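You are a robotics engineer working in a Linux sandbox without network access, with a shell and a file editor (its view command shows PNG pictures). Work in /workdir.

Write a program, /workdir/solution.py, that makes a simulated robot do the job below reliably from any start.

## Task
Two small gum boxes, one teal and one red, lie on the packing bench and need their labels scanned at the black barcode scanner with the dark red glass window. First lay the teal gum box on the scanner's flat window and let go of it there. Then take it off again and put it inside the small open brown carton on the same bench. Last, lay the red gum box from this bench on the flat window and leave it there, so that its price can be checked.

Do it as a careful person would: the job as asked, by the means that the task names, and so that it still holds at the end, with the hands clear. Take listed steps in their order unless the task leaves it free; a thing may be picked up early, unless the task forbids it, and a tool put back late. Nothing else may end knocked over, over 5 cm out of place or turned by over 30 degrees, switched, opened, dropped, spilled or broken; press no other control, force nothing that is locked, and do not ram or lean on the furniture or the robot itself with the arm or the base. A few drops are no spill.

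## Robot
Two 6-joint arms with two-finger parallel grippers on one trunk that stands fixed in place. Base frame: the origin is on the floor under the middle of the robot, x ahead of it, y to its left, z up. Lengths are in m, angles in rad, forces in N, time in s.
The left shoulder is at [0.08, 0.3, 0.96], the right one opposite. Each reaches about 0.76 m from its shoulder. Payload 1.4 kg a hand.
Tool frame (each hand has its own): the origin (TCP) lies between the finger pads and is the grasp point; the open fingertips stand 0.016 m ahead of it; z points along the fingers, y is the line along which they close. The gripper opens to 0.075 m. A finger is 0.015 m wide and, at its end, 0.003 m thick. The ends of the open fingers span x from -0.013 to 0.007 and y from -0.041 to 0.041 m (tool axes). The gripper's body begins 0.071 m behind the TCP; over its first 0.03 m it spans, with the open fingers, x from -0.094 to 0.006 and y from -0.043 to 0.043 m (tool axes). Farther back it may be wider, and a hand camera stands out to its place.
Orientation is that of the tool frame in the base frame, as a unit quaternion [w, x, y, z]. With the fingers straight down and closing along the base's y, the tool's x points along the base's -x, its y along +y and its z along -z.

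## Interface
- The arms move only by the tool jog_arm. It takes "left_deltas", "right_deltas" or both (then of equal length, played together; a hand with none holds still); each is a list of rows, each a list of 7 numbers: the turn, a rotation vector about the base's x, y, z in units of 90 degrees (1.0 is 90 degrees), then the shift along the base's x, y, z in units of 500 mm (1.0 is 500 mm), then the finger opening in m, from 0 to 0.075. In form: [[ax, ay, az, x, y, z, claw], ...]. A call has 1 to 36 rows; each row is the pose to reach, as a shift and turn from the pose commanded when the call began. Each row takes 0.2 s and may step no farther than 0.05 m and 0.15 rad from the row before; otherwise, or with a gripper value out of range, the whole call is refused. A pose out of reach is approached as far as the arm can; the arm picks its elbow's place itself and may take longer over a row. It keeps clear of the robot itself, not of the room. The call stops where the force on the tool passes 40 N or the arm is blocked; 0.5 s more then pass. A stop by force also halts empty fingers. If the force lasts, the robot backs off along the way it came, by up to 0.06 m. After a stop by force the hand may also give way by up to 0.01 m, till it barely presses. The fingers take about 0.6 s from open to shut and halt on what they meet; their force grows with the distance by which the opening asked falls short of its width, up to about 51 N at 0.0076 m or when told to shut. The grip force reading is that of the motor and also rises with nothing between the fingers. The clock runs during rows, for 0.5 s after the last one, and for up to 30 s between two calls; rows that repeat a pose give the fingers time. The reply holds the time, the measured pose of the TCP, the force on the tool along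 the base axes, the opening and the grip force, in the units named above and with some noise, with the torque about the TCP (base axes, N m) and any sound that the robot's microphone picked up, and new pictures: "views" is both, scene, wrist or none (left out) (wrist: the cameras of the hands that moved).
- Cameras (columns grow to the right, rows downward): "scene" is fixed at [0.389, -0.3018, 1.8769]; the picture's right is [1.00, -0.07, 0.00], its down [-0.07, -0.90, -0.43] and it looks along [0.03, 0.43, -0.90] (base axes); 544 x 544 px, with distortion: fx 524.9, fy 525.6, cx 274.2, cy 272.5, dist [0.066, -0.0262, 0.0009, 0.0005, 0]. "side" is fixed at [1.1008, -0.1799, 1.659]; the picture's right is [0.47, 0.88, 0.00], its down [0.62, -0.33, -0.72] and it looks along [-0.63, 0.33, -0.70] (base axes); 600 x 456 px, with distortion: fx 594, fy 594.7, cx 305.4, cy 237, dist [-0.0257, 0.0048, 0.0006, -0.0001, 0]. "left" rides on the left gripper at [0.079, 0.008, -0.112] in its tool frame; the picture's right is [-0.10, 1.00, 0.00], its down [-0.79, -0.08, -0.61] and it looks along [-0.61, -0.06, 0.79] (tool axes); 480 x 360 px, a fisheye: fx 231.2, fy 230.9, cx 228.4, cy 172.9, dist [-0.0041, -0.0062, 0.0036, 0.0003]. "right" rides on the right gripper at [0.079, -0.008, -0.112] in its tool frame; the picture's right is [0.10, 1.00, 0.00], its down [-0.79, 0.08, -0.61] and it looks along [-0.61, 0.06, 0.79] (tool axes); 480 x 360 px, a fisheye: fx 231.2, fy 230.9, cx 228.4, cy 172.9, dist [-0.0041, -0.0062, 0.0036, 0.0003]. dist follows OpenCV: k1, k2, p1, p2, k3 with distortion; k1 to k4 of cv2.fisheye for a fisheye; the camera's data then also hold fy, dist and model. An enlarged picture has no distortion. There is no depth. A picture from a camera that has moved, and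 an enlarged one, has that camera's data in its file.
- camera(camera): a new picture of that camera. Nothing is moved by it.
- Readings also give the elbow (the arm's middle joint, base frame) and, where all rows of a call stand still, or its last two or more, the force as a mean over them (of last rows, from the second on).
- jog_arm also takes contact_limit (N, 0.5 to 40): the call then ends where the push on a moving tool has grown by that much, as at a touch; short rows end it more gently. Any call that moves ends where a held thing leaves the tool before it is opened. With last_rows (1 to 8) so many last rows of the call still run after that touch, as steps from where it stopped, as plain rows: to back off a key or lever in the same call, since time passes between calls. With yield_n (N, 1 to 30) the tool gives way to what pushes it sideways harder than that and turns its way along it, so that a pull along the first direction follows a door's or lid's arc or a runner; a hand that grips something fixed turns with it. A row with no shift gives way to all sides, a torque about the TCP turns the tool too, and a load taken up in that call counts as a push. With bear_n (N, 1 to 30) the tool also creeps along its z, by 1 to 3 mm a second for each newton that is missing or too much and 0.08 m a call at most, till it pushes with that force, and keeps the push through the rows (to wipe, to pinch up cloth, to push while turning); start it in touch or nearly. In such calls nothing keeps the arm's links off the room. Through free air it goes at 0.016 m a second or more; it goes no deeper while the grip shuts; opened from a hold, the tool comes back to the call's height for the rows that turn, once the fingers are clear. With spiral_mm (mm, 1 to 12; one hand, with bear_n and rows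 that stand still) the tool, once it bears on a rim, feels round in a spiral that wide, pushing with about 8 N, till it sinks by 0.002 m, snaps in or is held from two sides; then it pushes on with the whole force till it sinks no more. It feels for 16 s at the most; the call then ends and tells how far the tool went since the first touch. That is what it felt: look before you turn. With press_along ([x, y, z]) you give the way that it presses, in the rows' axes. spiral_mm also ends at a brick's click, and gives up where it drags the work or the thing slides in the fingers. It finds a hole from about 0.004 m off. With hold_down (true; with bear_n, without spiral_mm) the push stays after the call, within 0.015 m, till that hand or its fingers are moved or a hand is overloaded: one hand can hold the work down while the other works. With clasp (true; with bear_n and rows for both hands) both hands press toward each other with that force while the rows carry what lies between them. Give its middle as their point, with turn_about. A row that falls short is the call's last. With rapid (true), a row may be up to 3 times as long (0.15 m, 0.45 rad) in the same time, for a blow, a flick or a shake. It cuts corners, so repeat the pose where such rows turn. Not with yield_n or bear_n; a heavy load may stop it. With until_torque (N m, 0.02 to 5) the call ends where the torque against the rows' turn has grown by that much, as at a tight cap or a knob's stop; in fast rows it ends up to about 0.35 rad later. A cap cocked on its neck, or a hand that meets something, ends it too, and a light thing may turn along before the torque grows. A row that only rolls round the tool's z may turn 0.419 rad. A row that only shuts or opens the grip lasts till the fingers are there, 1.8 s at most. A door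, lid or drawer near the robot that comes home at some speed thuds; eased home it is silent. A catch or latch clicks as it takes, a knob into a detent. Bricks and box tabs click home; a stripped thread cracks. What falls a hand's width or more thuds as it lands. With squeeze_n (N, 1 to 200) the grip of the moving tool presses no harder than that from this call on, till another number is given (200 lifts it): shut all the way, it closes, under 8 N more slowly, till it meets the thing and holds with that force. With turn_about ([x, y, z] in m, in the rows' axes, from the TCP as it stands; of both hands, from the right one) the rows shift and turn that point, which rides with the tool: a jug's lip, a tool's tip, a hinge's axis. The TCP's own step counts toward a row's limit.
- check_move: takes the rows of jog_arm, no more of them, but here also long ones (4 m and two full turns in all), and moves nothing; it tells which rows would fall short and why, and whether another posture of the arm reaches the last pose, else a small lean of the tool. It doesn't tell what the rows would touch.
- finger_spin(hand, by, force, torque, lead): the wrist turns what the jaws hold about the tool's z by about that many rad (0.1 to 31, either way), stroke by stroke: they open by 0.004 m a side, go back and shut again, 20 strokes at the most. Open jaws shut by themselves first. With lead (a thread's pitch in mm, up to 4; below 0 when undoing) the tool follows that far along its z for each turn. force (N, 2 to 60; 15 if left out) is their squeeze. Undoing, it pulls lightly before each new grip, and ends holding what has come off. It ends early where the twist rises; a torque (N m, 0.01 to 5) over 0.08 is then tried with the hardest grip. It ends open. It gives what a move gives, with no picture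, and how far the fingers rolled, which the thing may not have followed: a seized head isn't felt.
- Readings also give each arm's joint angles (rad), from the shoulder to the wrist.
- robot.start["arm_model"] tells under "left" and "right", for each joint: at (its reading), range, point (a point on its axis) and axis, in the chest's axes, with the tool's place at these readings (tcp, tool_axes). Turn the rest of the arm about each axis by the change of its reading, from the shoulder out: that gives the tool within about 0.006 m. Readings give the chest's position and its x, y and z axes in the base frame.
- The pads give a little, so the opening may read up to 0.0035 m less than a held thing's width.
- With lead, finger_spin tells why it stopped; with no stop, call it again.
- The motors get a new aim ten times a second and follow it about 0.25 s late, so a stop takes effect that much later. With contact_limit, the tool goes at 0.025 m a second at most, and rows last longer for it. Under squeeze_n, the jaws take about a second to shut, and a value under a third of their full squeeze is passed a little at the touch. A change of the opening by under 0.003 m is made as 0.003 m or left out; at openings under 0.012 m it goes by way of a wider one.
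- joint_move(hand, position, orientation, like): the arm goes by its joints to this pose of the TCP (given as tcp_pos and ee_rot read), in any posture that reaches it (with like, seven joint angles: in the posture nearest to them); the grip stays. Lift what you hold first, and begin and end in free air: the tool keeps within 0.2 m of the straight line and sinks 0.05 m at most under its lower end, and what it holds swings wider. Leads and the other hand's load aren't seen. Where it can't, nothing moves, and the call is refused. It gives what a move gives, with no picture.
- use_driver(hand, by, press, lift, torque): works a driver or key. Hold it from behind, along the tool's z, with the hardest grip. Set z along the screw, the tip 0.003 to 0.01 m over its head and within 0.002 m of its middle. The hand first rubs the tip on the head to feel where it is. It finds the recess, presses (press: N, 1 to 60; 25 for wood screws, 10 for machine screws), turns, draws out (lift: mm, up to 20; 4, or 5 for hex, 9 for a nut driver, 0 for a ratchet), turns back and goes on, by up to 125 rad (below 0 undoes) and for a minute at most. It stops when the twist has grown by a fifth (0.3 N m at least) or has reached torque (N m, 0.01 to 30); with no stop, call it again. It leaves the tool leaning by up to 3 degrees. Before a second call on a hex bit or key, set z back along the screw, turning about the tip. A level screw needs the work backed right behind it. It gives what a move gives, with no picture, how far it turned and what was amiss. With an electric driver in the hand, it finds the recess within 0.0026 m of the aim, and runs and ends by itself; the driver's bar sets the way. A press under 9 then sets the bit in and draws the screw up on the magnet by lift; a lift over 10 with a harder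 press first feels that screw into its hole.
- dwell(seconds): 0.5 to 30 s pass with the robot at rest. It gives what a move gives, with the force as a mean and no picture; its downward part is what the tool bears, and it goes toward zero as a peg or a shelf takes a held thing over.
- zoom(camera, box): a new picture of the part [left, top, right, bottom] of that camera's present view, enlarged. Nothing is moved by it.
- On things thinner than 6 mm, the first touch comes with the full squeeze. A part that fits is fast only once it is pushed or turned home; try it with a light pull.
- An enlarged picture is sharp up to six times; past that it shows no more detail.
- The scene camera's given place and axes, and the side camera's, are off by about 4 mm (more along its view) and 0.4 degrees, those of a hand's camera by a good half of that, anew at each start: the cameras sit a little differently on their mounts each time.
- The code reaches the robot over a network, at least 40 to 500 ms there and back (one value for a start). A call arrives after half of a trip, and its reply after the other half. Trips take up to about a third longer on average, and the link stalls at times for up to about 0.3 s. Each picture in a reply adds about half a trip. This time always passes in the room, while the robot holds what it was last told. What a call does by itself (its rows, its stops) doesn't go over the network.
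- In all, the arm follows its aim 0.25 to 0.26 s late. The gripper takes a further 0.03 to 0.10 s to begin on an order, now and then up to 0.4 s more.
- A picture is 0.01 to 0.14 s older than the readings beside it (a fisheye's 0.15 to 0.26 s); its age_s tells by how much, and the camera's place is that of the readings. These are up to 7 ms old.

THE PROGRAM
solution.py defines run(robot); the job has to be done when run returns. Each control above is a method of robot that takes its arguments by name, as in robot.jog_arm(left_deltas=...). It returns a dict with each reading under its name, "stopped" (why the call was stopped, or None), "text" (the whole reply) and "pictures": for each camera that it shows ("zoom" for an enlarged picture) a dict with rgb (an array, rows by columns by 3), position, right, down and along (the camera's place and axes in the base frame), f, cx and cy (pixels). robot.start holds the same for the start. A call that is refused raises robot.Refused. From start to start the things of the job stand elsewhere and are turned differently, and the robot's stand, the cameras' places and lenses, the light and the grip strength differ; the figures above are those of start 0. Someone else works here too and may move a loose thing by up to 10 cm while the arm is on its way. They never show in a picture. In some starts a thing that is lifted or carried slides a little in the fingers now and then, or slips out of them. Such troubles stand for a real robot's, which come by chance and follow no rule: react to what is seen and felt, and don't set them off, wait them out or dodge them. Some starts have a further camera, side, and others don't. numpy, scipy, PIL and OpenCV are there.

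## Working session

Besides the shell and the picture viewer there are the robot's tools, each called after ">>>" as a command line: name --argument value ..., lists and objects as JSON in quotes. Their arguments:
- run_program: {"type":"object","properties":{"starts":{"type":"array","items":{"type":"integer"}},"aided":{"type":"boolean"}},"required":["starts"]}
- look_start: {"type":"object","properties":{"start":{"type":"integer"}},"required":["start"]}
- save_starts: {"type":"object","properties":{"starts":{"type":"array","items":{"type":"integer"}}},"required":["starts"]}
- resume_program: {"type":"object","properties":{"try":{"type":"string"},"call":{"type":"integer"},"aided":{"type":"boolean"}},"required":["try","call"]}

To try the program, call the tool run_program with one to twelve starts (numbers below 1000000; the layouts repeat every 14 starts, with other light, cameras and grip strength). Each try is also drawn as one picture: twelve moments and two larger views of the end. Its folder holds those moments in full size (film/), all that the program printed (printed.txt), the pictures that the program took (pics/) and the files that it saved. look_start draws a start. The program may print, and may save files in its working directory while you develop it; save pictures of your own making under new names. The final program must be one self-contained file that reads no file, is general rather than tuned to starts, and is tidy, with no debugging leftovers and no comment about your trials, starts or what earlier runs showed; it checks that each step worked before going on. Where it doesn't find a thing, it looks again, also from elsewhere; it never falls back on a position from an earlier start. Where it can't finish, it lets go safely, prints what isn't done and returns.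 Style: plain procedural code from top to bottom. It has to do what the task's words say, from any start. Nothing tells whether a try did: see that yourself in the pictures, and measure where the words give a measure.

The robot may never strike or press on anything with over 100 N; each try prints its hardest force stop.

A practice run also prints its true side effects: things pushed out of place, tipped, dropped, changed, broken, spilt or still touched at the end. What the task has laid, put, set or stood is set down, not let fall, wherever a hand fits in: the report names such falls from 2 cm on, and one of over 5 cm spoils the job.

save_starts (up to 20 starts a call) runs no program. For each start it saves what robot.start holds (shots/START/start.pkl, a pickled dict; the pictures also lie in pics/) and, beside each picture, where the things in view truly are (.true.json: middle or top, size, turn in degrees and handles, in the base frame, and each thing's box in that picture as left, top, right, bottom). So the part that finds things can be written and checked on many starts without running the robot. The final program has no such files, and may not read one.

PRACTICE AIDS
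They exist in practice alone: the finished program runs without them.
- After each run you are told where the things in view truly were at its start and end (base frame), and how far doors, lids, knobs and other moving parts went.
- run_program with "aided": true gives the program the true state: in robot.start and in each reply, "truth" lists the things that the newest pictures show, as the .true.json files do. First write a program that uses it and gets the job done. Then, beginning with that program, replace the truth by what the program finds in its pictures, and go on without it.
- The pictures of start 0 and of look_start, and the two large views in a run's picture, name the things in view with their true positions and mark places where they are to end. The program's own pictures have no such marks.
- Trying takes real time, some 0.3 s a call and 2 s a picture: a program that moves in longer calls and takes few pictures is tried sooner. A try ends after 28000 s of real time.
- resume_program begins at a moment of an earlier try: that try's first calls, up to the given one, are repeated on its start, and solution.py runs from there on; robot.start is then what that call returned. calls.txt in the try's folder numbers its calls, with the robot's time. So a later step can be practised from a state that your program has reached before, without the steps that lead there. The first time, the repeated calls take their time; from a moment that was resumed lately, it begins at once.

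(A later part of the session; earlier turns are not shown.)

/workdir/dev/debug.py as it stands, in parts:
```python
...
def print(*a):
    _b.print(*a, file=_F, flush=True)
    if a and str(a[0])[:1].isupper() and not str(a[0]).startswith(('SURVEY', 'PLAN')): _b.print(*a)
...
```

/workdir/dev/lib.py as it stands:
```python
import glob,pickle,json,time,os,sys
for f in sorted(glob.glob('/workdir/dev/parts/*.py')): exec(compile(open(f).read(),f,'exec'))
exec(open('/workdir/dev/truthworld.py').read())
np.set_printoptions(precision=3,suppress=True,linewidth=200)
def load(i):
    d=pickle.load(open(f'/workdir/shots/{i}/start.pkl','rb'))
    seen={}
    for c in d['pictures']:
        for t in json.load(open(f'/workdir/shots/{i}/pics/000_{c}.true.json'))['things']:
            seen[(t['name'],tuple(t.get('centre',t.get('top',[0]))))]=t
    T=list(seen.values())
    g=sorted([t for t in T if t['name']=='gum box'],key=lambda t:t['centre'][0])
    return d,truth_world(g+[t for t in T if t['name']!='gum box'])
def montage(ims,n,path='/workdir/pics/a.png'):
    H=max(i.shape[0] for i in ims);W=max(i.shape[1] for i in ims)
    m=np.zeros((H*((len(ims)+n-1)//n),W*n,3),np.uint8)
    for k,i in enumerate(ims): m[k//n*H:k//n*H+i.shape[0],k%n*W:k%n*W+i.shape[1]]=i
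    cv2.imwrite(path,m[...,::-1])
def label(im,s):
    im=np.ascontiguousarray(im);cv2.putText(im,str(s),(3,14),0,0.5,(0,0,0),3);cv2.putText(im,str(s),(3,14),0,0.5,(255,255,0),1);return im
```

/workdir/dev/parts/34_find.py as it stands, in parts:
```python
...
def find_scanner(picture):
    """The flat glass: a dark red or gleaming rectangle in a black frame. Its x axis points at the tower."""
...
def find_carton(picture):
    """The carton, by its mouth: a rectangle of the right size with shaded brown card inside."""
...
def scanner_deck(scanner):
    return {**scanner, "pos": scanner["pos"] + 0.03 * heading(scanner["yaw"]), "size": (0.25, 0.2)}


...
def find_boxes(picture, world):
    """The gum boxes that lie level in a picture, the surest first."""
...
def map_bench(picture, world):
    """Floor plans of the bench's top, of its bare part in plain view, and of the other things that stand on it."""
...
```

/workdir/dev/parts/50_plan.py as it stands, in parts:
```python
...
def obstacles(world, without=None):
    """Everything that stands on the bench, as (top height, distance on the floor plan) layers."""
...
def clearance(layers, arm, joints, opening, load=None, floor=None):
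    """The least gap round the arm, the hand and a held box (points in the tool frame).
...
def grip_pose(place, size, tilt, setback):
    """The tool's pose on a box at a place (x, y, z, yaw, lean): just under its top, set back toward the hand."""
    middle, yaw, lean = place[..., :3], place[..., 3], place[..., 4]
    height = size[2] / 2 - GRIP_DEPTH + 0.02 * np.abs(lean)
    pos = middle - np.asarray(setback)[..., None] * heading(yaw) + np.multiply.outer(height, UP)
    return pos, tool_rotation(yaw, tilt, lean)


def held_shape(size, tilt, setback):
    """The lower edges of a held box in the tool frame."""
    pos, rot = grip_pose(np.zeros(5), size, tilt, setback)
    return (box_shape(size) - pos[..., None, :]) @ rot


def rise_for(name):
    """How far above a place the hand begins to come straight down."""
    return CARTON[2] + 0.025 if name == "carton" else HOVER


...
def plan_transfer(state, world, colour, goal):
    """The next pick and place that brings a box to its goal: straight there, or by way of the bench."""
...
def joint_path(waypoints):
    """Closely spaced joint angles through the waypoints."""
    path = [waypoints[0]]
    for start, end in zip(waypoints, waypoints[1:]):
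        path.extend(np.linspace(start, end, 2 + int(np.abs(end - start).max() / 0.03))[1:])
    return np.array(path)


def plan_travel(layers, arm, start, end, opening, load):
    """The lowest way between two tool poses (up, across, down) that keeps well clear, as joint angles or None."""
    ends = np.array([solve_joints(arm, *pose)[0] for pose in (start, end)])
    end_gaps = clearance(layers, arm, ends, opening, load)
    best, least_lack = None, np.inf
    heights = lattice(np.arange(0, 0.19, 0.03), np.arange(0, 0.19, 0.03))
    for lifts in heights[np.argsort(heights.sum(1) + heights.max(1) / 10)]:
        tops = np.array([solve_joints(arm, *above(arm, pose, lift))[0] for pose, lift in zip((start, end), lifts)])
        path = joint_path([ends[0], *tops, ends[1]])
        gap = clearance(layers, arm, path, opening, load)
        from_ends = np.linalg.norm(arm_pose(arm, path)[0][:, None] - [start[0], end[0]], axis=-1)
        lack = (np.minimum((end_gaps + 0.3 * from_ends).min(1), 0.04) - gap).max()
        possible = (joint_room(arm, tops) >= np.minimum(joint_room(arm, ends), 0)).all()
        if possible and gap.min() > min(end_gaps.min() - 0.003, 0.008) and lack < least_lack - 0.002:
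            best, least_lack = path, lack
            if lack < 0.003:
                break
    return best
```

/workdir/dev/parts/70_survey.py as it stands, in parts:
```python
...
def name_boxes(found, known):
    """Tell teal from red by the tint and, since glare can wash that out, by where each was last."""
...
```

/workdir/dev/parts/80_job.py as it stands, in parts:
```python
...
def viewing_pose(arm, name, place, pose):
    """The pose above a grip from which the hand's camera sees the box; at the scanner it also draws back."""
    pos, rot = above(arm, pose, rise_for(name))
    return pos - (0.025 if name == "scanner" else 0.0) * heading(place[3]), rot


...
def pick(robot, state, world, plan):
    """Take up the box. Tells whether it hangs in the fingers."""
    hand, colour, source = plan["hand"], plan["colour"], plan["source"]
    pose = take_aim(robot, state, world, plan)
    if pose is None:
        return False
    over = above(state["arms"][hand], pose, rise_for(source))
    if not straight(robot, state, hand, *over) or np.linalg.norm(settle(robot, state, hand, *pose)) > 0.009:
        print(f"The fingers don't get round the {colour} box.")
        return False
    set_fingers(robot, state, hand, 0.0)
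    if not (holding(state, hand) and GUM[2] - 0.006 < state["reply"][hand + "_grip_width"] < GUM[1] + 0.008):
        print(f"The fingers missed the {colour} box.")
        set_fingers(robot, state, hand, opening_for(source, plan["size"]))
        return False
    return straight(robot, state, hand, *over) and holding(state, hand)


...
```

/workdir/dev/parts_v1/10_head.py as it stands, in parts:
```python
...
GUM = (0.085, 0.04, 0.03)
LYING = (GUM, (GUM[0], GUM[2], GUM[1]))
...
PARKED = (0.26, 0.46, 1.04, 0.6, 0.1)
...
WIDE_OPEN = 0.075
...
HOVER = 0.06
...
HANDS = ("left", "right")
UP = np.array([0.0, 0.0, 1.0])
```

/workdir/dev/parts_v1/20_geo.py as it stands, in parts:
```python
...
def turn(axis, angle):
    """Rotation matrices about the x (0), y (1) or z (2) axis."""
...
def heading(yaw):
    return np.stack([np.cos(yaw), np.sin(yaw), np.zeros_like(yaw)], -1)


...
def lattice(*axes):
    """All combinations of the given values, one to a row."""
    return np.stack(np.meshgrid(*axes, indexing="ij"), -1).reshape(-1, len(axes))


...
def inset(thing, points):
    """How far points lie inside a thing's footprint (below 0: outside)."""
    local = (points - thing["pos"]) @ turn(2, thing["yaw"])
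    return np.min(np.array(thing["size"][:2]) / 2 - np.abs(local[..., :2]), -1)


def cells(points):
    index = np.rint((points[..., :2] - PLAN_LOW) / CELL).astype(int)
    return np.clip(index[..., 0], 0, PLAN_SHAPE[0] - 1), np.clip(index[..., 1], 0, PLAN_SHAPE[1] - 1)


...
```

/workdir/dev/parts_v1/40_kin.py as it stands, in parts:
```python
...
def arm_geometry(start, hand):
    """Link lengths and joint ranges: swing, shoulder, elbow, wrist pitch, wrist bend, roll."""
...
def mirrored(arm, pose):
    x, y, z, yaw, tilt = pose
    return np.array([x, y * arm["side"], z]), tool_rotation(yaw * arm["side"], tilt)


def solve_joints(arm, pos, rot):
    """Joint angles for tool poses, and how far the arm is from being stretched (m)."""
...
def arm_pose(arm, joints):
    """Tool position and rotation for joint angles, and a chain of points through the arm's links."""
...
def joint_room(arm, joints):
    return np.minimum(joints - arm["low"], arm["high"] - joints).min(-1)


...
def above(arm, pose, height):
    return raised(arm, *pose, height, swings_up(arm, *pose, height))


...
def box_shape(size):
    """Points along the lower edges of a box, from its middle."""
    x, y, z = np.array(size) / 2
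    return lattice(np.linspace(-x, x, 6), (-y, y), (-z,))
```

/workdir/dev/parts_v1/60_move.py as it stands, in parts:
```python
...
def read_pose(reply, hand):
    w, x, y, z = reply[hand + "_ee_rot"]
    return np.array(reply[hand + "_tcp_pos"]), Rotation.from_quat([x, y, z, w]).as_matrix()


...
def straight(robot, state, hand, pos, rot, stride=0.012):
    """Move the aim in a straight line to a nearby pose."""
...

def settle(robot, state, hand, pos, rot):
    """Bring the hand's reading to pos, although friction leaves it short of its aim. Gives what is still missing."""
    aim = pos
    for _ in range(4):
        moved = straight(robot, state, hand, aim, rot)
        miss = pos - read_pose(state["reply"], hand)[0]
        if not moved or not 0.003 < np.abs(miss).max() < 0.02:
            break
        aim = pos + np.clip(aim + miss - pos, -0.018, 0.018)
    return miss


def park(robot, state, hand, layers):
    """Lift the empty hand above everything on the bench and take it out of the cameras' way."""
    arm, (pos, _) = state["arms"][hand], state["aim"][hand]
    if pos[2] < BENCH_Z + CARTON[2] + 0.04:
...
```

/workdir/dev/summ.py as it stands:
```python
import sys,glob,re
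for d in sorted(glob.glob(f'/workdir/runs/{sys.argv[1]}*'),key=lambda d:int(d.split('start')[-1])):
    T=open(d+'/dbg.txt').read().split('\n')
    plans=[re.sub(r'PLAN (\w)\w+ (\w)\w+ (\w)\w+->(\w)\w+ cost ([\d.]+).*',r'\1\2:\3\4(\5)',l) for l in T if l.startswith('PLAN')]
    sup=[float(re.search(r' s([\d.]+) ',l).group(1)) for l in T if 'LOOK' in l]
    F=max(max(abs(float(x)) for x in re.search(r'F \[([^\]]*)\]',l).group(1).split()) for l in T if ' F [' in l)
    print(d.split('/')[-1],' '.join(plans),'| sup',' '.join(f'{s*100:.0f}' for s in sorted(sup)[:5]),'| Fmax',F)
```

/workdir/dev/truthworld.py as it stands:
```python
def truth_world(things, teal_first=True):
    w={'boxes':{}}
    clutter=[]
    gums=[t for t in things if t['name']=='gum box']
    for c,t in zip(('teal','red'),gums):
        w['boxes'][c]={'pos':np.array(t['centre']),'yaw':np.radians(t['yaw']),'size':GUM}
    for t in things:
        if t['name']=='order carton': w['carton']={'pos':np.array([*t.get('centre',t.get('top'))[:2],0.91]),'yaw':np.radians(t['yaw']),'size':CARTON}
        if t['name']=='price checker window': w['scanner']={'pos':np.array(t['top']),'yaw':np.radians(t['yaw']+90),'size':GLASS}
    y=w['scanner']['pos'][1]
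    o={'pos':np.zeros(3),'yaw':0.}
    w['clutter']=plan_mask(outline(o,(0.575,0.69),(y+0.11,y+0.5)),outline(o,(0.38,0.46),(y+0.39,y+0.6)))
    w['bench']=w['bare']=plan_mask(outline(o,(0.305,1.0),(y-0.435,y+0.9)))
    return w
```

```bash
cd /workdir; python3 dev/summ.py 011; grep -v "^      t=" runs/011_start17/dbg.txt | cut -c1-200 | sed -n 14,60p; echo; grep -n "" runs/011_start17/dbg.txt | sed -n 52,100p | cut -c1-150
```

```text
011_start10 tl:bs(1.9) tl:sb(6.4) tr:bc(0.2) tr:bc(0.2) tr:bc(0.4) rl:bs(3.0) | sup 50 75 81 88 88 | Fmax 12.0
011_start14 tl:bs(2.4) tl:sb(6.7) tr:bc(1.1) tr:bc(4.3) rl:bs(2.0) | sup 43 52 82 86 89 | Fmax 15.0
011_start15 tl:bs(2.0) tl:sb(6.9) tl:sb(6.4) tl:sb(6.1) tl:sb(5.7) tr:bc(0.9) tr:bc(0.9) rl:bs(3.2) | sup 66 68 86 88 89 | Fmax 15.0
011_start16 tl:bs(3.7) tl:sb(6.5) tr:bc(0.4) tr:bc(0.3) rl:bs(3.4) | sup 45 64 84 87 90 | Fmax 16.0
011_start17 tl:bs(3.3) tl:sb(6.9) tl:sb(9.7) tl:sb(11.0) tl:sb(10.9) tl:sb(11.2) tl:sb(13.9) tl:sb(16.6) tl:sc(18.6) tl:sc(18.5) tl:sc(20.3) tl:sc(22.8) | sup 56 88 90 90 90 | Fmax 16.0
011_start18 tr:bb(9.4) tl:bs(6.2) tl:sb(10.2) tl:sb(9.8) tr:bc(0.1) rl:bs(8.4) | sup 75 86 86 86 87 | Fmax 10.0
011_start19 tl:bs(3.6) tl:sb(7.4) tl:sb(8.6) tr:bc(0.2) rl:bs(3.6) | sup 63 75 88 89 90 | Fmax 14.0
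011_start20 tl:bs(2.1) tl:bs(2.1) tl:bs(2.2) tl:sb(6.0) tl:sb(5.9) tr:bc(0.5) rl:bs(2.9) | sup 56 83 87 89 89 | Fmax 17.0
011_start21 tl:bs(3.2) tl:sb(7.4) tr:bc(0.8) rl:bs(3.2) | sup 71 82 83 87 90 | Fmax 15.0
011_start22 tl:bs(2.7) tl:sb(6.4) tl:bc(1.6) rl:bs(3.0) | sup 53 81 84 86 89 | Fmax 14.0
011_start23 tl:bs(4.5) tl:sb(6.3) tr:bc(0.5) rl:bs(3.0) | sup 73 89 90 91 92 | Fmax 12.0
011_start24 tl:bs(3.5) tl:sb(8.0) tr:bc(0.2) tr:bc(0.2) rl:bs(2.7) | sup 59 73 89 90 90 | Fmax 14.0
SURVEY #4 True 
   scanner: [776 284 900] 4 h0.15 s0.81 t0.00 
   carton: [553 -70 960] -158 h0.1 s0.91 t0.00 
   teal: [775 312 915] 4 h0.03 s0.88 t-0.50 
   red: [492 188 875] 118 h0.03 s0.85 t0.47 
   truth gum [770 313 915] -175/0 | ord [550 -67 863] -157/0 | gum [487 186 875] -62/0
The teal box lies on the scanner.
PLAN teal left scanner->bench cost 6.9 s 0.024 pick 4/61 lean 0 put [400  80 875] 15/48
   LOOK #5 [734 306 924] 5 h0.03 s0.56 t0.59 slant [ 0.4 -1.1  0. ] shift [-38  -4   8] 1  truth gum [780 231 915] -169/0 | ord [550 -67 863] -157/0 | gum [487 186 875] -62/0 | ord [550 -67 910] -157/
The teal box is not where it was seen.
   PICK False
SURVEY #6 True 
   scanner: [776 284 900] 4 h0.15 s0.81 t0.00 
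   carton: [553 -70 960] -158 h0.1 s0.91 t0.00 
   teal: [785 231 915] 12 h0.03 s0.96 t-0.52 
   red: [492 188 875] 118 h0.03 s0.85 t0.47 
   truth gum [780 231 915] -169/0 | ord [550 -67 863] -157/0 | gum [487 186 875] -62/0
PLAN teal left scanner->bench cost 9.7 s 0.024 pick 4/64 lean 0 put [400  80 875] 15/48
   LOOK #7 [779 230 920] 10 h0.03 s0.93 t-0.55 slant [-0.6 -3.1  0. ] shift [-3  1  4] -2  truth gum [780 231 915] -169/0 | ord [550 -67 863] -157/0 | gum [487 186 875] -62/0 | ord [550 -67 910] -157/
   LOOK #8 [784 229 924] 7 h0.03 s0.91 t-0.53 slant [ 0.6 -0.4  0. ] shift [5 0 3] -4  truth gum [780 231 915] -169/0 | ord [550 -67 863] -157/0 | gum [487 186 875] -62/0 | ord [550 -67 910] -157/0
   PICK True
No clear way for the left hand.
   PUT False
   LOWER True
   LOOK #9 [791 226 923] 4 h0.03 s0.94 t-0.55 slant [-0.2  3.  -0. ] shift [ 7 -3 -1] 0  truth gum [785 230 915] -174/0 | ord [550 -67 863] -157/0 | gum [487 186 875] -62/0 | ord [550 -67 910] -157/0
   PUT True
SURVEY #10 True 
   scanner: [776 284 900] 4 h0.15 s0.81 t0.00 
   carton: [554 -70 960] 23 h0.1 s0.91 t0.00 
   teal: [790 230 915] 6 h0.03 s0.96 t-0.51 
   red: [492 188 875] 118 h0.03 s0.85 t0.47 
   truth gum [785 230 915] -174/0 | ord [550 -67 863] -157/0 | gum [487 186 875] -62/0
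PLAN teal left scanner->bench cost 11.0 s 0.024 pick -2/64 lean 0 put [400  80 875] 15/48
   LOOK #11 [782 229 921] 6 h0.03 s0.92 t-0.56 slant [-1.  -3.3 -0. ] shift [-8  1 -3] -0  truth gum [785 230 915] -174/0 | ord [550 -67 863] -157/0 | gum [487 186 875] -62/0 | ord [550 -67 910] -157/
   LOOK #12 [788 226 927] 1 h0.03 s0.90 t-0.52 slant [ 0.6 -1.6  0. ] shift [ 6 -4  6] -5  truth gum [785 230 915] -174/0 | ord [550 -67 863] -157/0 | gum [487 186 875] -62/0 | ord [550 -67 910] -157/
The fingers don't get round the teal box.
   PICK False
SURVEY #13 True 
   scanner: [776 284 900] 4 h0.15 s0.81 t0.00 
   carton: [553 -70 960] -158 h0.1 s0.91 t0.00 
   teal: [790 230 915] 6 h0.03 s0.96 t-0.51 
   red: [492 188 875] 118 h0.03 s0.85 t0.47 
   truth gum [785 230 915] -174/0 | ord [550 -67 863] -157/0 | gum [487 186 875] -62/0
PLAN teal left scanner->bench cost 10.9 s 0.024 pick -2/64 lean 0 put [400  80 875] 15/48
   LOOK #14 [782 229 921] 6 h0.03 s0.93 t-0.56 slant [-0.6 -2.9 -0. ] shift [-6  3 -6] -1  truth gum [785 230 915] -174/0 | ord [550 -67 863] -157/0 | gum [487 186 875] -62/0 | ord [550 -67 910] -157/
   LOOK #15 [788 227 923] 1 h0.03 s0.91 t-0.53 slant [ 0.7 -0.9 -0. ] shift [ 5 -2  2] -4  truth gum [785 230 915] -174/0 | ord [550 -67 863] -157/0 | gum [487 186 875] -62/0 | ord [550 -67 910] -157/
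   PICK True

52:The teal box is not where it was seen.
53:   PICK False
54:      t=77 l n=3 aim [ 723  306 1010] err [-1  0  6] z 1016.4 rot [ 0. -1. -0.] F [-7.  0. -1.] w 75.0 f 0
55:      t=82 l n=20 aim [ 260  460 1040] err [ 4  1 -1] z 1039.0 rot [ 0.  0. -0.] F [2. 1. 0.] w 75.0 f 0
56:SURVEY #6 True 
57:   scanner: [776 284 900] 4 h0.15 s0.81 t0.00 
58:   carton: [553 -70 960] -158 h0.1 s0.91 t0.00 
59:   teal: [785 231 915] 12 h0.03 s0.96 t-0.52 
60:   red: [492 188 875] 118 h0.03 s0.85 t0.47 
61:   truth gum [780 231 915] -169/0 | ord [550 -67 863] -157/0 | gum [487 186 875] -62/0
62:PLAN teal left scanner->bench cost 9.7 s 0.024 pick 4/64 lean 0 put [400  80 875] 15/48
63:      t=96 l n=22 aim [733 225 982] err [-5  1  4] z 986.6 rot [ 0.  0. -0.] F [-13.   4.  -2.] w 75.0 f 0
64:   LOOK #7 [779 230 920] 10 h0.03 s0.93 t-0.55 slant [-0.6 -3.1  0. ] shift [-3  1  4] -2  truth gum [780 231 915] -169/0 | ord [550 -67 863] -157/
65:      t=97 l n=3 aim [730 228 986] err [ -1  -2 -15] z 971.0 rot [0. 2. 0.] F [ 7. -1. -0.] w 75.0 f 0
66:   LOOK #8 [784 229 924] 7 h0.03 s0.91 t-0.53 slant [ 0.6 -0.4  0. ] shift [5 0 3] -4  truth gum [780 231 915] -169/0 | ord [550 -67 863] -157/0 | 
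67:      t=98 l n=3 aim [735 230 990] err [-1 -2 11] z 1000.8 rot [-0. -1.  0.] F [-6. -0. -0.] w 75.0 f 0
68:      t=100 l n=4 aim [760 230 990] err [-1 -2  9] z 998.3 rot [-0. -1.  0.] F [-10.   1.  -1.] w 75.0 f 0
69:      t=102 l n=7 aim [760 230 930] err [ 0 -2  5] z 935.2 rot [ 0. -0. -0.] F [-6.  1.  0.] w 75.0 f 0
70:      t=103 l n=2 aim [760 231 924] err [ 0 -3  7] z 931.1 rot [-0. -0.  0.] F [ 5. -1.  2.] w 75.0 f 0
71:      t=106 l n=3 aim [760 231 924] err [ 0 -3  6] z 930.7 rot [-0. -0.  0.] F [-4.  0. -0.] w 40.4 f 8
72:      t=108 l n=7 aim [760 230 990] err [ -2  -1 -19] z 971.2 rot [0. 2. 0.] F [ 6. -2. -1.] w 39.6 f 12
73:   PICK True
74:No clear way for the left hand.
75:   PUT False
76:      t=110 l n=3 aim [760 228 990] err [-3  2 -6] z 984.2 rot [ 0.  1. -0.] F [ 2. -1. -1.] w 39.6 f 12
77:      t=111 l n=5 aim [760 228 950] err [-2  2  1] z 951.2 rot [ 0.  0. -0.] F [-9.  1. -2.] w 39.6 f 12
78:      t=112 l n=2 aim [760 228 946] err [-1  1  3] z 948.8 rot [ 0.  0. -0.] F [ 0. -1.  0.] w 39.6 f 12
79:      t=113 l n=2 aim [760 228 942] err [-2  2  3] z 945.0 rot [ 0.  0. -0.] F [0. 0. 1.] w 39.6 f 12
80:      t=114 l n=2 aim [760 228 938] err [-2  2  1] z 939.1 rot [ 0.  1. -0.] F [-0.  0.  1.] w 39.6 f 12
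81:      t=115 l n=2 aim [760 228 934] err [-2  2 -1] z 932.6 rot [ 0.  1. -0.] F [-0. -0.  0.] w 39.6 f 12
82:      t=116 l n=2 aim [760 228 930] err [-1  1  3] z 933.0 rot [ 0.  0. -0.] F [ 5. -1.  1.] w 39.6 f 12
83:      t=117 l n=2 aim [760 228 926] err [2 1 5] z 930.5 rot [ 0. -1. -0.] F [-7.  2.  1.] w 39.2 f 11
84:      t=118 l n=2 aim [760 228 922] err [4 1 9] z 930.6 rot [ 0. -1. -0.] F [5. 0. 2.] w 39.2 f 11
85:      t=119 l n=2 aim [760 228 918] err [ 4  1 13] z 930.3 rot [ 0. -2. -0.] F [ 3. -0.  3.] w 39.2 f 11
86:      t=120 l n=2 aim [760 228 926] err [4 0 4] z 930.8 rot [-0. -2. -0.] F [2. 0. 0.] w 39.2 f 11
87:   LOWER True
88:      t=122 l n=3 aim [760 228 926] err [2 0 2] z 928.2 rot [ 0. -1. -0.] F [-4.  0. -0.] w 75.0 f 0
89:      t=124 l n=7 aim [760 228 990] err [  0   1 -20] z 970.0 rot [ 0.  2. -0.] F [ 2.  0. -2.] w 75.0 f 0
90:      t=125 l n=4 aim [735 226 990] err [  1   2 -13] z 976.5 rot [ 0.  1. -0.] F [3. 0. 0.] w 75.0 f 0
91:   LOOK #9 [791 226 923] 4 h0.03 s0.94 t-0.55 slant [-0.2  3.  -0. ] shift [ 7 -3 -1] 0  truth gum [785 230 915] -174/0 | ord [550 -67 863] -157/0 
92:   PUT True
93:      t=127 l n=3 aim [ 735  226 1010] err [  1   1 -13] z 997.1 rot [ 0.  1. -0.] F [ 5. -0. -1.] w 75.0 f 0
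94:      t=132 l n=22 aim [ 260  460 1040] err [ 1  2 -1] z 1039.4 rot [0. 0. 0.] F [3. 1. 1.] w 75.0 f 0
95:SURVEY #10 True 
96:   scanner: [776 284 900] 4 h0.15 s0.81 t0.00 
97:   carton: [554 -70 960] 23 h0.1 s0.91 t0.00 
98:   teal: [790 230 915] 6 h0.03 s0.96 t-0.51 
99:   red: [492 188 875] 118 h0.03 s0.85 t0.47 
100:   truth gum [785 230 915] -174/0 | ord [550 -67 863] -157/0 | gum [487 186 875] -62/0
```

View /workdir/runs/011_start17/film.png

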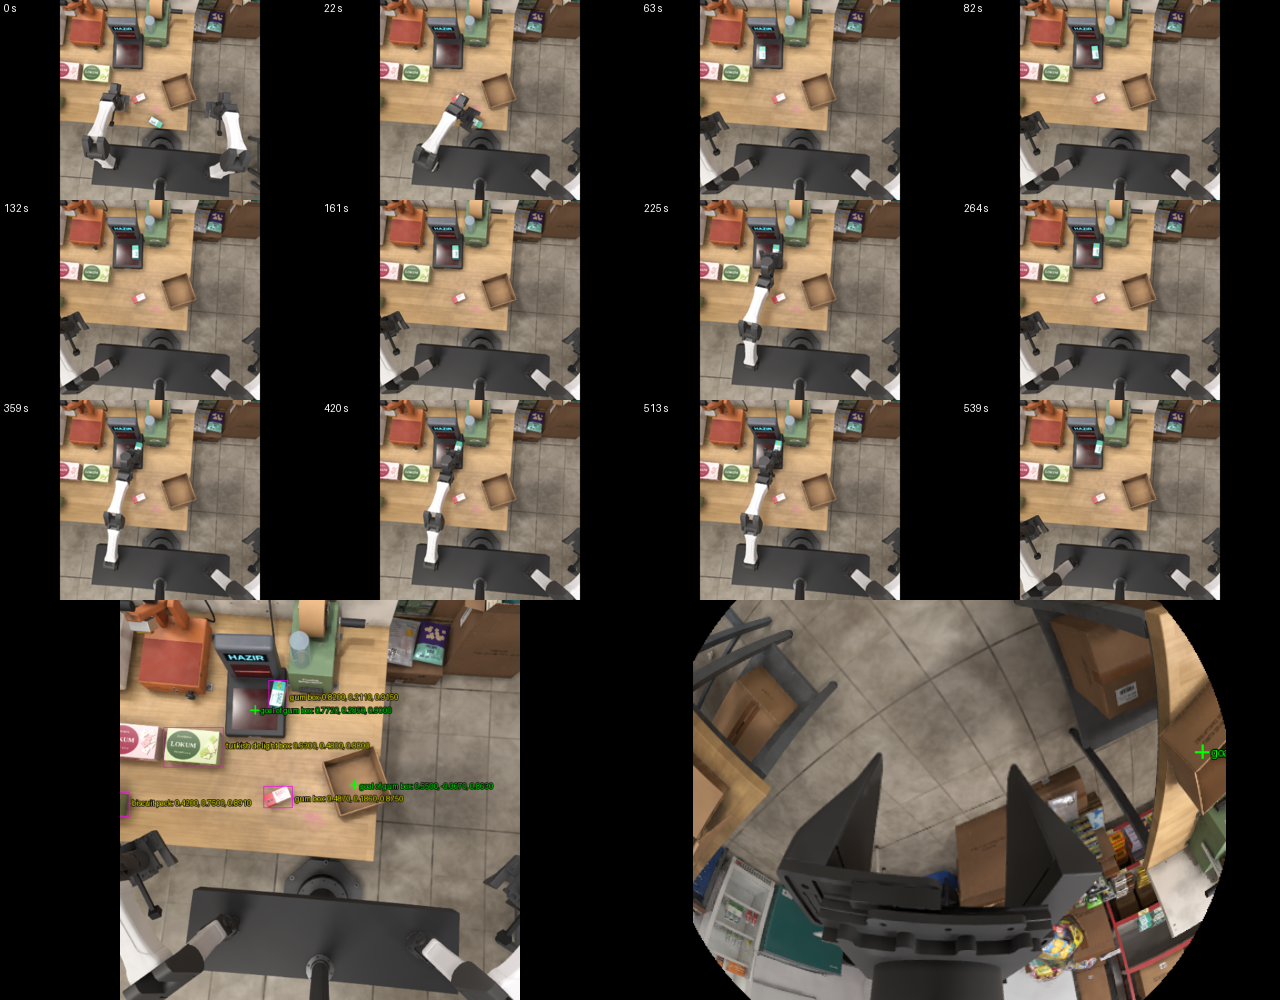

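```bash
cd /workdir; grep "LOOK #[12] \|SURVEY #0" -A0 runs/011_start17/dbg.txt | cut -c1-120; head -12 runs/011_start17/dbg.txt | cut -c1-120; cat > dev/t15.py <<'E'
exec(open('/workdir/dev/lib.py').read())
d,w=load(17);arms={h:arm_geometry(d,h) for h in HANDS}
L=pickle.load(open('/workdir/runs/011_start17/log.pkl','rb'))
pic=L[6]['pic']
W={'scanner':find_scanner(pic),'carton':find_carton(pic),'boxes':{}}
W.update(map_bench(pic,W));W['boxes']=name_boxes(find_boxes(pic,W),{});W.update(map_bench(pic,W))
arm=arms['left'];layers=obstacles(W,'teal')
place=np.array([.784,.229,.924,np.radians(-1),0])
pose=grip_pose(place,GUM,np.radians(64),.024)
start=above(arm,pose,HOVER)
end=above(arm,grip_pose(np.array([.4,.08,.875,np.radians(15),0]),GUM,np.radians(48),.024),HOVER)
load=held_shape(GUM,np.radians(64),.024)
ends=np.array([solve_joints(arm,*p)[0] for p in (start,end)]);print(ends,[solve_joints(arm,*p)[1] for p in (start,end)],joint_room(arm,ends))
print(clearance(layers,arm,ends,.04,load))
for l in (0,.03,.06,.09):
    tops=np.array([solve_joints(arm,*above(arm,pose,lift))[0] for pose,lift in zip((start,end),(l,l))])
    path=joint_path([ends[0],*tops,ends[1]]);gap=clearance(layers,arm,path,.04,load)
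    print(l,joint_room(arm,tops),gap.min(),gap.argmin(),len(gap));print(np.column_stack([arm_pose(arm,path)[0],gap])[:16:2])
E
python3 dev/t15.py
```

```text
SURVEY #0 True 
--
   LOOK #1 [336  56 876] 64 h0.03 s0.92 t-0.53 slant [-3.   0.3 -0. ] shift [-6 -4  1] 0  truth gum [338  59 875] 65/0 |
--
   LOOK #2 [337  57 877] 65 h0.03 s0.93 t-0.54 slant [-3.  0.  0.] shift [1 1 1] 0  truth gum [338  59 875] 65/0 | ord [
      t=3 l n=10 aim [ 398  300 1010] err [-1  0 -5] z 1005.4 rot [ 0.  1. -0.] F [-2. -0. -2.] w 75.0 f 0
      t=5 l n=10 aim [ 260  460 1040] err [-1  0 -3] z 1036.7 rot [-0.  1. -0.] F [-3. -3. -4.] w 75.0 f 0
      t=8 r n=10 aim [ 398 -301 1010] err [ 0  0 -3] z 1006.9 rot [ 0.  1. -0.] F [2. 1. 2.] w 75.0 f 0
      t=10 r n=10 aim [ 260 -460 1040] err [ 0  1 -1] z 1038.7 rot [ 0.  0. -0.] F [-2.  1. -3.] w 75.0 f 0
SURVEY #0 True 
   scanner: [776 284 900] 4 h0.15 s0.81 t0.00 
   carton: [553 -70 960] -158 h0.1 s0.91 t0.00 
   teal: [342  60 875] 64 h0.03 s0.91 t-0.42 
   red: [492 188 875] 118 h0.03 s0.85 t0.47 
   truth gum [338  59 875] 65/0 | ord [550 -67 863] -157/0 | gum [487 186 875] -62/0
PLAN teal left bench->scanner cost 3.3 s 0.012 pick -116/48 lean 0 put [763 319 915] 5/61
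      t=23 l n=31 aim [348  71 941] err [1 2 2] z 942.7 rot [ 0. -1.  0.] F [-0.  0.  1.] w 75.0 f 0
[[-0.12   1.006  0.507  0.42  -0.093 -0.043]
 [-0.837  0.159  1.692  0.824 -0.724 -0.92 ]] [np.float64(0.016500407945790052), np.float64(0.17386689273867195)] [1.044 0.763]
[0.04  0.042]
0 [1.044 0.763] 0.0 6 43
[[0.76  0.229 0.99  0.04 ]
 [0.753 0.219 0.989 0.034]
 [0.74  0.2   0.986 0.02 ]
 [0.724 0.181 0.984 0.   ]
 [0.708 0.164 0.982 0.008]
 [0.691 0.147 0.979 0.03 ]
 [0.673 0.133 0.977 0.048]
 [0.654 0.119 0.975 0.052]]
0.03 [1.076 0.763] 0.0 7 45
[[0.76  0.229 0.99  0.04 ]
 [0.76  0.229 1.02  0.042]
 [0.746 0.208 1.017 0.026]
 [0.73  0.188 1.015 0.008]
 [0.714 0.17  1.012 0.004]
 [0.696 0.152 1.01  0.022]
 [0.677 0.136 1.007 0.044]
 [0.657 0.121 1.004 0.064]]
0.06 [1.096 0.71 ] 0.0 8 47
[[0.76  0.229 0.99  0.04 ]
 [0.761 0.229 1.03  0.042]
 [0.753 0.218 1.048 0.032]
 [0.736 0.196 1.045 0.016]
 [0.719 0.175 1.042 0.   ]
 [0.7   0.155 1.039 0.017]
 [0.679 0.138 1.036 0.04 ]
 [0.658 0.122 1.033 0.064]]
0.09 [1.101 0.591] 0.0 10 52
[[0.76  0.229 0.99  0.04 ]
 [0.762 0.229 1.026 0.04 ]
 [0.761 0.229 1.062 0.04 ]
 [0.753 0.217 1.078 0.032]
 [0.736 0.195 1.075 0.012]
 [0.718 0.173 1.071 0.   ]
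 [0.698 0.153 1.068 0.018]
 [0.677 0.135 1.065 0.04 ]]
```

```bash
cd /workdir; grep -B9 "get round" runs/011_start18/dbg.txt runs/011_start17/dbg.txt -h | cut -c1-170; for s in 10 14 16 19 24; do echo == $s; grep -B3 "not where" runs/011_start$s/dbg.txt | grep "LOOK\|PLAN" | cut -c1-220; grep -B8 "not where" runs/011_start$s/dbg.txt | grep "^   truth\|teal:" | cut -c1-150; done
```

```text
   LOOK #9 [767 109 920] 176 h0.03 s0.95 t-0.57 slant [ 0.3 -1.9 -0. ] shift [-2  2  3] -0  truth gum [764 108 915] -5/0 | ord [ 444 -267  863] -84/0 | gum [532 -68 875] 
      t=136 l n=2 aim [718 113 986] err [ -2   0 -10] z 976.2 rot [0. 1. 0.] F [ 5. -1. -0.] w 75.0 f 0
   LOOK #10 [766 108 924] 176 h0.03 s0.97 t-0.55 slant [ 1.3 -1.   0. ] shift [-1 -1  3] 0  truth gum [764 108 915] -5/0 | ord [ 444 -267  863] -84/0 | gum [532 -68 875] 
      t=137 l n=2 aim [717 111 990] err [-1  1 -9] z 980.9 rot [-1.  1. -0.] F [-2.  1. -3.] w 75.0 f 0
      t=138 l n=4 aim [742 110 990] err [-1 -2  5] z 994.8 rot [-0. -0.  0.] F [-9.  3. -2.] w 75.0 f 0
      t=140 l n=7 aim [742 110 930] err [ 0 -1  9] z 939.1 rot [-0. -1. -0.] F [-1. -1.  1.] w 75.0 f 0
      t=141 l n=2 aim [742 110 920] err [-2 -2  0] z 920.6 rot [ 0.  0. -0.] F [-6.  2. -0.] w 75.0 f 0
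      t=142 l n=2 aim [744 112 930] err [ 1 -4 11] z 940.1 rot [-0. -1. -0.] F [-9.  3. -1.] w 75.0 f 0
      t=143 l n=2 aim [741 113 919] err [ 3 -4  2] z 920.8 rot [-0. -1. -0.] F [ 8. -4.  0.] w 75.0 f 0
The fingers don't get round the teal box.
--
   LOOK #11 [782 229 921] 6 h0.03 s0.92 t-0.56 slant [-1.  -3.3 -0. ] shift [-8  1 -3] -0  truth gum [785 230 915] -174/0 | ord [550 -67 863] -157/0 | gum [487 186 875] -
      t=146 l n=3 aim [733 231 987] err [  0   1 -14] z 973.4 rot [0. 2. 0.] F [12. -1.  0.] w 75.0 f 0
   LOOK #12 [788 226 927] 1 h0.03 s0.90 t-0.52 slant [ 0.6 -1.6  0. ] shift [ 6 -4  6] -5  truth gum [785 230 915] -174/0 | ord [550 -67 863] -157/0 | gum [487 186 875] -
      t=148 l n=4 aim [739 232 993] err [ 0 -1 12] z 1005.3 rot [-0. -1.  0.] F [-5. -0.  2.] w 75.0 f 0
      t=149 l n=4 aim [764 229 993] err [ 0 -1  8] z 1001.4 rot [-0. -1.  0.] F [-10.  -0.  -2.] w 75.0 f 0
      t=151 l n=7 aim [764 229 933] err [ 1 -2 10] z 942.8 rot [-0. -1. -0.] F [-1. -1.  2.] w 75.0 f 0
      t=152 l n=2 aim [763 231 924] err [ 1 -3  0] z 923.7 rot [-0. -0. -0.] F [ 7. -1.  1.] w 75.0 f 0
      t=153 l n=2 aim [763 232 933] err [-1 -3 -7] z 926.4 rot [-0.  0. -0.] F [-5.  1. -1.] w 75.0 f 0
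      t=154 l n=2 aim [765 232 940] err [ 0 -4  5] z 945.1 rot [-0. -1. -0.] F [-15.   2.  -2.] w 75.0 f 0
The fingers don't get round the teal box.
== 10
PLAN teal right bench->carton cost 0.2 s 0.012 pick 90/8 lean 0 put [ 497 -136  878] 73/8
   LOOK #9 [350  51 881] 87 h0.03 s0.50 t0.14 slant [-1.2  1.6 -0. ] shift [-18   1   6] -3  truth gum [350 -19 875] 88/0 | ord [ 514 -131  863] -16/0 | gum [548 124 875] 6/0 | ord [ 514 -131  910] -16/0
   teal: [368  50 875] 90 h0.03 s0.89 t-0.40 
   truth gum [379  46 875] 89/0 | ord [ 514 -131  863] -16/0 | gum [548 124 875] 6/0 | ord [ 514 -131  910] -16/0
== 14
PLAN teal right bench->carton cost 1.1 s 0.012 pick 89/24 lean 0 put [520 -29 878] -16/24
   LOOK #9 [410 123 883] 89 h0.03 s0.52 t-0.31 slant [ 0.  -0.1 -0. ] shift [30 11  8] 0  truth gum [431 165 875] -92/0 | ord [534 -39 863] -16/0 | gum [514 197 875] 127/0 | ord [534 -39 910] -16/0
   teal: [380 112 875] 89 h0.03 s0.90 t-0.44 
   truth gum [376 106 875] -91/0 | ord [534 -39 863] -16/0 | gum [514 197 875] 127/0
== 16
   LOOK #9 [446  36 871] 4 h0.03 s0.96 t-0.61 slant [-0.1  0.  -0. ] shift [ 4 -8 -4] 3  truth gum [379  21 875] -179/0 | ord [ 566 -133  863] -167/0 | gum [525 196 875] 100/0 | ord [ 566 -133  910] -167/0
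   LOOK #10 [423  16 873] 4 h0.03 s0.45 t-0.63 slant [ 0.1 -1.4 -0. ] shift [-23 -19   2] -1  truth gum [364  18 875] -179/0 | ord [ 566 -133  863] -167/0 | gum [525 196 875] 100/0 | ord [ 566 -133  910] -167/0
   teal: [442  44 875] 1 h0.03 s0.79 t-0.12 
   truth gum [444  37 875] -179/0 | ord [ 566 -133  863] -167/0 | gum [525 196 875] 100/0
== 19
PLAN teal left scanner->bench cost 7.4 s 0.024 pick -0/61 lean 0 put [400  40 875] 0/48
   LOOK #5 [754 221 921] -3 h0.03 s0.63 t0.57 slant [-0.9  5.2  0. ] shift [-20  10   6] -3  truth gum [758 121 915] -178/0 | ord [ 420 -169  863] -72/0 | gum [537  53 875] -37/0 | ord [ 420 -169  910] -72/0
   teal: [778 218 915] -0 h0.03 s0.87 t-0.46 
   truth gum [773 212 915] -179/0 | ord [ 420 -169  863] -72/0 | gum [537  53 875] -37/0 | ord [ 420 -169  910] -72/0
== 24
PLAN teal right bench->carton cost 0.2 s 0.012 pick 14/16 lean 0 put [ 501 -129  878] -16/16
   LOOK #9 [413  85 889] 11 h0.03 s0.91 t-0.56 slant [ 4.7 -3.6  0. ] shift [-10  22  14] -3  truth gum [415  62 875] -166/0 | ord [ 514 -131  863] -16/0 | gum [548 124 875] 6/0 | ord [ 514 -131  910] -16/0
   teal: [423  62 875] 14 h0.03 s0.82 t-0.17 
   truth gum [415  62 875] -166/0 | ord [ 514 -131  863] -16/0 | gum [548 124 875] 6/0 | ord [ 514 -131  910] -16/0
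```

```bash
cd /workdir; cat > dev/sub.py <<'E'
def sub(p,*pairs):
    p='/workdir/dev/parts/'+p; s=open(p).read()
    for a,b in pairs:
        assert s.count(a)==1,(p,a,s.count(a)); s=s.replace(a,b)
    open(p,'w').write(s)
def redef(p,name,text):
    import re
    p='/workdir/dev/parts/'+p; s=open(p).read()
    a=s.index(f'def {name}(');m=re.search(r'\n\n\n(?=\S)|\n*\Z',s[a:])
    open(p,'w').write(s[:a]+text.strip('\n')+s[a+m.start():])
E
python3 - <<'E'
exec(open('/workdir/dev/sub.py').read())
redef('50_plan.py','plan_travel','''
def plan_travel(layers, arm, start, end, opening, load):
    """The shortest way between two tool poses that keeps well clear, as joint angles or None.

    It may rise at either end, and draw back from the far side of the bench before it goes across."""
    def waypoint(pose, lift, back):
        pos, rot = above(arm, pose, lift)
        return solve_joints(arm, pos - (back * (pos[0] > 0.65), 0, 0), rot)[0]

    ends = np.array([solve_joints(arm, *pose)[0] for pose in (start, end)])
    end_gaps = clearance(layers, arm, ends, opening, load)
    best, least_lack = None, np.inf
    ways = lattice(np.arange(0, 0.19, 0.03), np.arange(0, 0.19, 0.03), (0.0, 0.05, 0.1))
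    for first, second, back in ways[np.argsort(ways.sum(1) + ways.max(1) / 10)]:
        tops = np.array([waypoint(start, first, back), waypoint(end, second, back)])
        path = joint_path([ends[0], *tops, ends[1]])
        gap = clearance(layers, arm, path, opening, load)
        from_ends = np.linalg.norm(arm_pose(arm, path)[0][:, None] - [start[0], end[0]], axis=-1)
        lack = (np.minimum((end_gaps + 0.3 * from_ends).min(1), 0.04) - gap).max()
        possible = (joint_room(arm, tops) >= np.minimum(joint_room(arm, ends), 0)).all()
        if possible and gap.min() > min(end_gaps.min() - 0.003, 0.008) and lack < least_lack - 0.002:
            best, least_lack = path, lack
            if lack < 0.003:
                break
    return best
''')
redef('60_move.py','settle','''
def settle(robot, state, hand, pos, rot):
    """Bring the hand's reading down to pos, although friction leaves it short of its aim.

    Tells whether it got there; a little lower will do."""
    aim = pos
    for _ in range(4):
        moved = straight(robot, state, hand, aim, rot)
        miss = pos - read_pose(state["reply"], hand)[0]
        miss[2] -= np.clip(miss[2], 0, 0.004)
        if not moved or not 0.003 < np.abs(miss).max() < 0.02:
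            break
        aim = pos + np.clip(aim + 0.8 * miss - pos, -0.018, 0.018)
    return np.linalg.norm(miss) < 0.009
''')
sub('80_job.py',('np.linalg.norm(settle(robot, state, hand, *pose)) > 0.009','not settle(robot, state, hand, *pose)'))
E
cat > dev/t16.py <<'E'
exec(open('/workdir/dev/lib.py').read())
# planner + travel on random box poses: where='deck' or 'bench'
rng=np.random.default_rng(int(sys.argv[1]));where=sys.argv[2];N=int(sys.argv[3])
res=[]
for lay in range(14):
    d,w0=load(lay);state={'arms':{h:arm_geometry(d,h) for h in HANDS},'offset':{}}
    n=0
    while n<N:
        w={**w0,'boxes':dict(w0['boxes'])};w['carton']={**w['carton'],'pos':w['carton']['pos']*(1,1,0)+.96*UP}
        b=dict(w['boxes']['teal']);sc=w['scanner']
        if where=='deck':
            b['pos']=sc['pos']+np.array([0,.028,.015])+rng.uniform(.05,.1)*heading(rng.uniform(0,6.28));b['yaw']=rng.uniform(-.25,.25)
            if inset(scanner_deck(sc),b['pos'])<0.01 or b['pos'][0]>.825: continue
            goal='carton'
        else:
            b['size']=LYING[int(rng.random()<0.3)];goal=('carton','scanner')[int(rng.random()<.5)]
            b['pos']=np.array([rng.uniform(.32,.68),sc['pos'][1]+rng.uniform(-.3,.1),.86+b['size'][2]/2]);b['yaw']=rng.uniform(0,6.28)
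        w['boxes']['teal']=b;layers=obstacles(w,'teal')
        i,j=cells(b['pos']+box_shape(b['size'])@turn(2,-b['yaw']))
        room=[dd[i,j].min() for _,dd in layers]
        if where!='deck' and (min(room)<0.001 or inset(w['carton'],b['pos'])>0): continue
        n+=1;t0=time.time()
        p=plan_transfer(state,w,'teal',goal);msg=''
        if p is None: msg='NOPLAN'
        else:
            arm=state['arms'][p['hand']];size=p['size']
            g=grip_pose(p['pick'],size,p['pick_tilt'],p['setback']);q=grip_pose(p['put'],size,p['put_tilt'],p['setback'])
            ld=held_shape(size,p['pick_tilt'],p['setback'])
            legs={'in':(obstacles(w),mirrored(arm,PARKED),viewing_pose(arm,p['source'],p['pick'],g),WIDE_OPEN,None),
                  'carry':(layers,above(arm,g,rise_for(p['source'])),above(arm,q,rise_for(p['target'])),GUM[1],ld),
                  'out':(layers,above(arm,q,max(rise_for(p['target']),1.01-q[0][2])),mirrored(arm,PARKED),WIDE_OPEN,None)}
            for k,(L,s,e,o,l) in legs.items():
                path=plan_travel(L,arm,s,e,o,l)
                if path is None: msg+=' NOWAY-'+k
                elif clearance(L,arm,path,o,l).min()<0.012: msg+=f' tight-{k} {clearance(L,arm,path,o,l).min():.3f}'
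        res.append(msg)
        if msg or p['cost']>20: print(lay,b['pos'],b['pos'][1]-sc['pos'][1],round(np.degrees(b['yaw'])),goal,msg,p and (p['hand'],p['target'],round(p['cost'],1)),f'{time.time()-t0:.1f}s',flush=True)
print(len(res),sum(bool(r) for r in res))
E
(python3 dev/t16.py 0 deck 6 > /tmp/a.txt &  python3 dev/t16.py 0 bench 6 > /tmp/b.txt; wait); cat /tmp/a.txt /tmp/b.txt
```

```text
Still running in the background as job /tmp/bash_jobs.1000/191ad25bf568 (pid 3689).
```

```bash
sleep 120; cat /tmp/a.txt /tmp/b.txt; top -bn1 | head -12
```

```text
2 [0.816 0.169 0.915] -0.015531092285075765 -13 carton  tight-carry 0.004 ('left', 'bench', np.float64(20.5)) 11.6s
2 [0.811 0.267 0.915] 0.08209718096812985 -1 carton  tight-carry 0.000 ('left', 'bench', np.float64(28.6)) 12.2s
4 [0.801 0.049 0.915] -0.036348195755620025 4 carton NOPLAN None 15.1s
4 [0.818 0.048 0.915] -0.037099274358849854 -10 carton NOPLAN None 17.0s
5 [0.808 0.126 0.915] -0.05897892847682484 5 carton  ('left', 'bench', np.float64(22.6)) 12.9s
6 [0.821 0.336 0.915] 0.05094368749754802 11 carton  tight-carry 0.000 ('left', 'bench', np.float64(19.8)) 9.3s
7 [0.823 0.163 0.915] -0.02163460115876184 -12 carton NOPLAN None 13.9s
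7 [0.793 0.13  0.915] -0.05490098362737822 9 carton  ('left', 'bench', np.float64(26.3)) 13.9s
7 [0.824 0.143 0.915] -0.04209363642706876 -10 carton NOPLAN None 15.1s
9 [0.801 0.142 0.915] -0.0427153103651981 14 carton  ('left', 'bench', np.float64(20.9)) 12.9s
9 [0.804 0.272 0.915] 0.08736505195044048 -3 carton NOPLAN None 14.1s
9 [0.811 0.168 0.915] -0.017264593332769057 2 carton  ('left', 'bench', np.float64(20.1)) 14.1s
0 [0.515 0.105 0.88 ] -0.18011524378504606 152 carton  tight-in 0.004 ('left', 'carton', np.float64(10.2)) 8.0s
0 [0.607 0.077 0.88 ] -0.207743116402501 19 scanner  tight-in 0.005 tight-carry 0.000 ('right', 'bench', np.float64(23.0)) 6.4s
1 [0.656 0.031 0.875] -0.2540269466876379 262 carton  tight-in 0.008 ('right', 'bench', np.float64(17.7)) 8.2s
1 [ 0.579 -0.009  0.875] -0.2936033081905712 273 scanner  tight-in 0.004 tight-carry 0.000 ('left', 'scanner', np.float64(9.2)) 7.6s
3 [0.508 0.021 0.88 ] -0.2644257439014912 353 carton  tight-carry 0.000 ('right', 'carton', np.float64(7.4)) 14.2s
3 [0.562 0.063 0.875] -0.22195704061727797 208 scanner  tight-in 0.006 tight-carry 0.000 ('left', 'scanner', np.float64(9.3)) 9.8s
4 [ 0.346 -0.187  0.875] -0.27186949857231274 313 scanner  tight-carry 0.004 ('left', 'scanner', np.float64(5.8)) 15.6s
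7 [ 0.52  -0.026  0.875] -0.21101864160345588 201 carton  tight-in 0.008 tight-carry 0.004 ('right', 'carton', np.float64(8.2)) 13.5s
8 [0.492 0.087 0.875] -0.19753999142884304 26 carton  tight-carry 0.000 ('left', 'bench', np.float64(11.3)) 9.0s
8 [0.569 0.35  0.875] 0.06518964240275127 296 carton  tight-carry 0.000 ('left', 'carton', np.float64(8.0)) 10.9s
8 [ 0.354 -0.013  0.88 ] -0.29804023400456975 116 carton  tight-carry 0.004 ('left', 'carton', np.float64(4.5)) 9.9s
9 [ 0.6   -0.047  0.875] -0.2319685993540534 208 scanner  tight-in 0.008 tight-carry 0.008 ('right', 'bench', np.float64(23.1)) 11.4s
9 [ 0.423 -0.023  0.875] -0.20833933200131738 250 scanner  tight-carry 0.004 ('left', 'scanner', np.float64(3.9)) 11.8s
10 [ 0.491 -0.012  0.875] -0.19669023996898521 56 scanner  tight-carry 0.004 ('left', 'scanner', np.float64(11.4)) 7.9s
10 [0.564 0.033 0.875] -0.1524713933216199 207 carton  tight-in 0.005 ('right', 'carton', np.float64(10.5)) 9.5s
10 [0.675 0.056 0.875] -0.12879019238241932 303 carton  ('left', 'bench', np.float64(23.8)) 10.3s
11 [ 0.619 -0.011  0.875] -0.19618043754448872 55 carton NOPLAN None 13.0s
11 [ 0.504 -0.037  0.88 ] -0.2221562609071062 281 scanner  tight-carry 0.009 ('left', 'scanner', np.float64(2.4)) 2.0s
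12 [0.43  0.028 0.875] -0.20745097093810178 234 scanner  tight-in 0.004 tight-carry 0.001 ('left', 'scanner', np.float64(10.6)) 7.8s
12 [ 0.381 -0.005  0.875] -0.24007378164981516 44 carton  tight-carry 0.011 ('right', 'bench', np.float64(5.1)) 10.3s
top - 20:12:23 up  2:37,  0 users,  load average: 2.24, 2.03, 1.77
Tasks: 85 total, 3 running, 82 sleep, 0 d-sleep, 0 stopped, 0 zombie
%Cpu(s): 95.5 us,  2.3 sy,  0.0 ni,  0.0 id,  0.0 wa,  0.0 hi,  0.0 si,  2.3 st 
MiB Mem :   3984.7 total,   3163.4 free,    755.1 used,    290.3 buff/cache     
MiB Swap:      0.0 total,      0.0 free,      0.0 used.   3229.6 avail Mem 

  PID USER      PR  NI    VIRT    RES    SHR S  %CPU  %MEM     TIME+ COMMAND
 3696 agent     20   0  617620 229964  44980 R  98.9   5.6  10:56.77 python3.13
 3695 agent     20   0  566904 179168  44904 R  94.0   4.4  10:54.83 python3.13
 3721 agent     20   0    8484   5592   3336 R   4.9   0.1   0:00.01 top
    1 root      10 -10   65064  13092   9976 S   0.0   0.3   0:32.95 process_a+
    2 root      20   0       0      0      0 S   0.0   0.0   0:00.00 kthreadd
```

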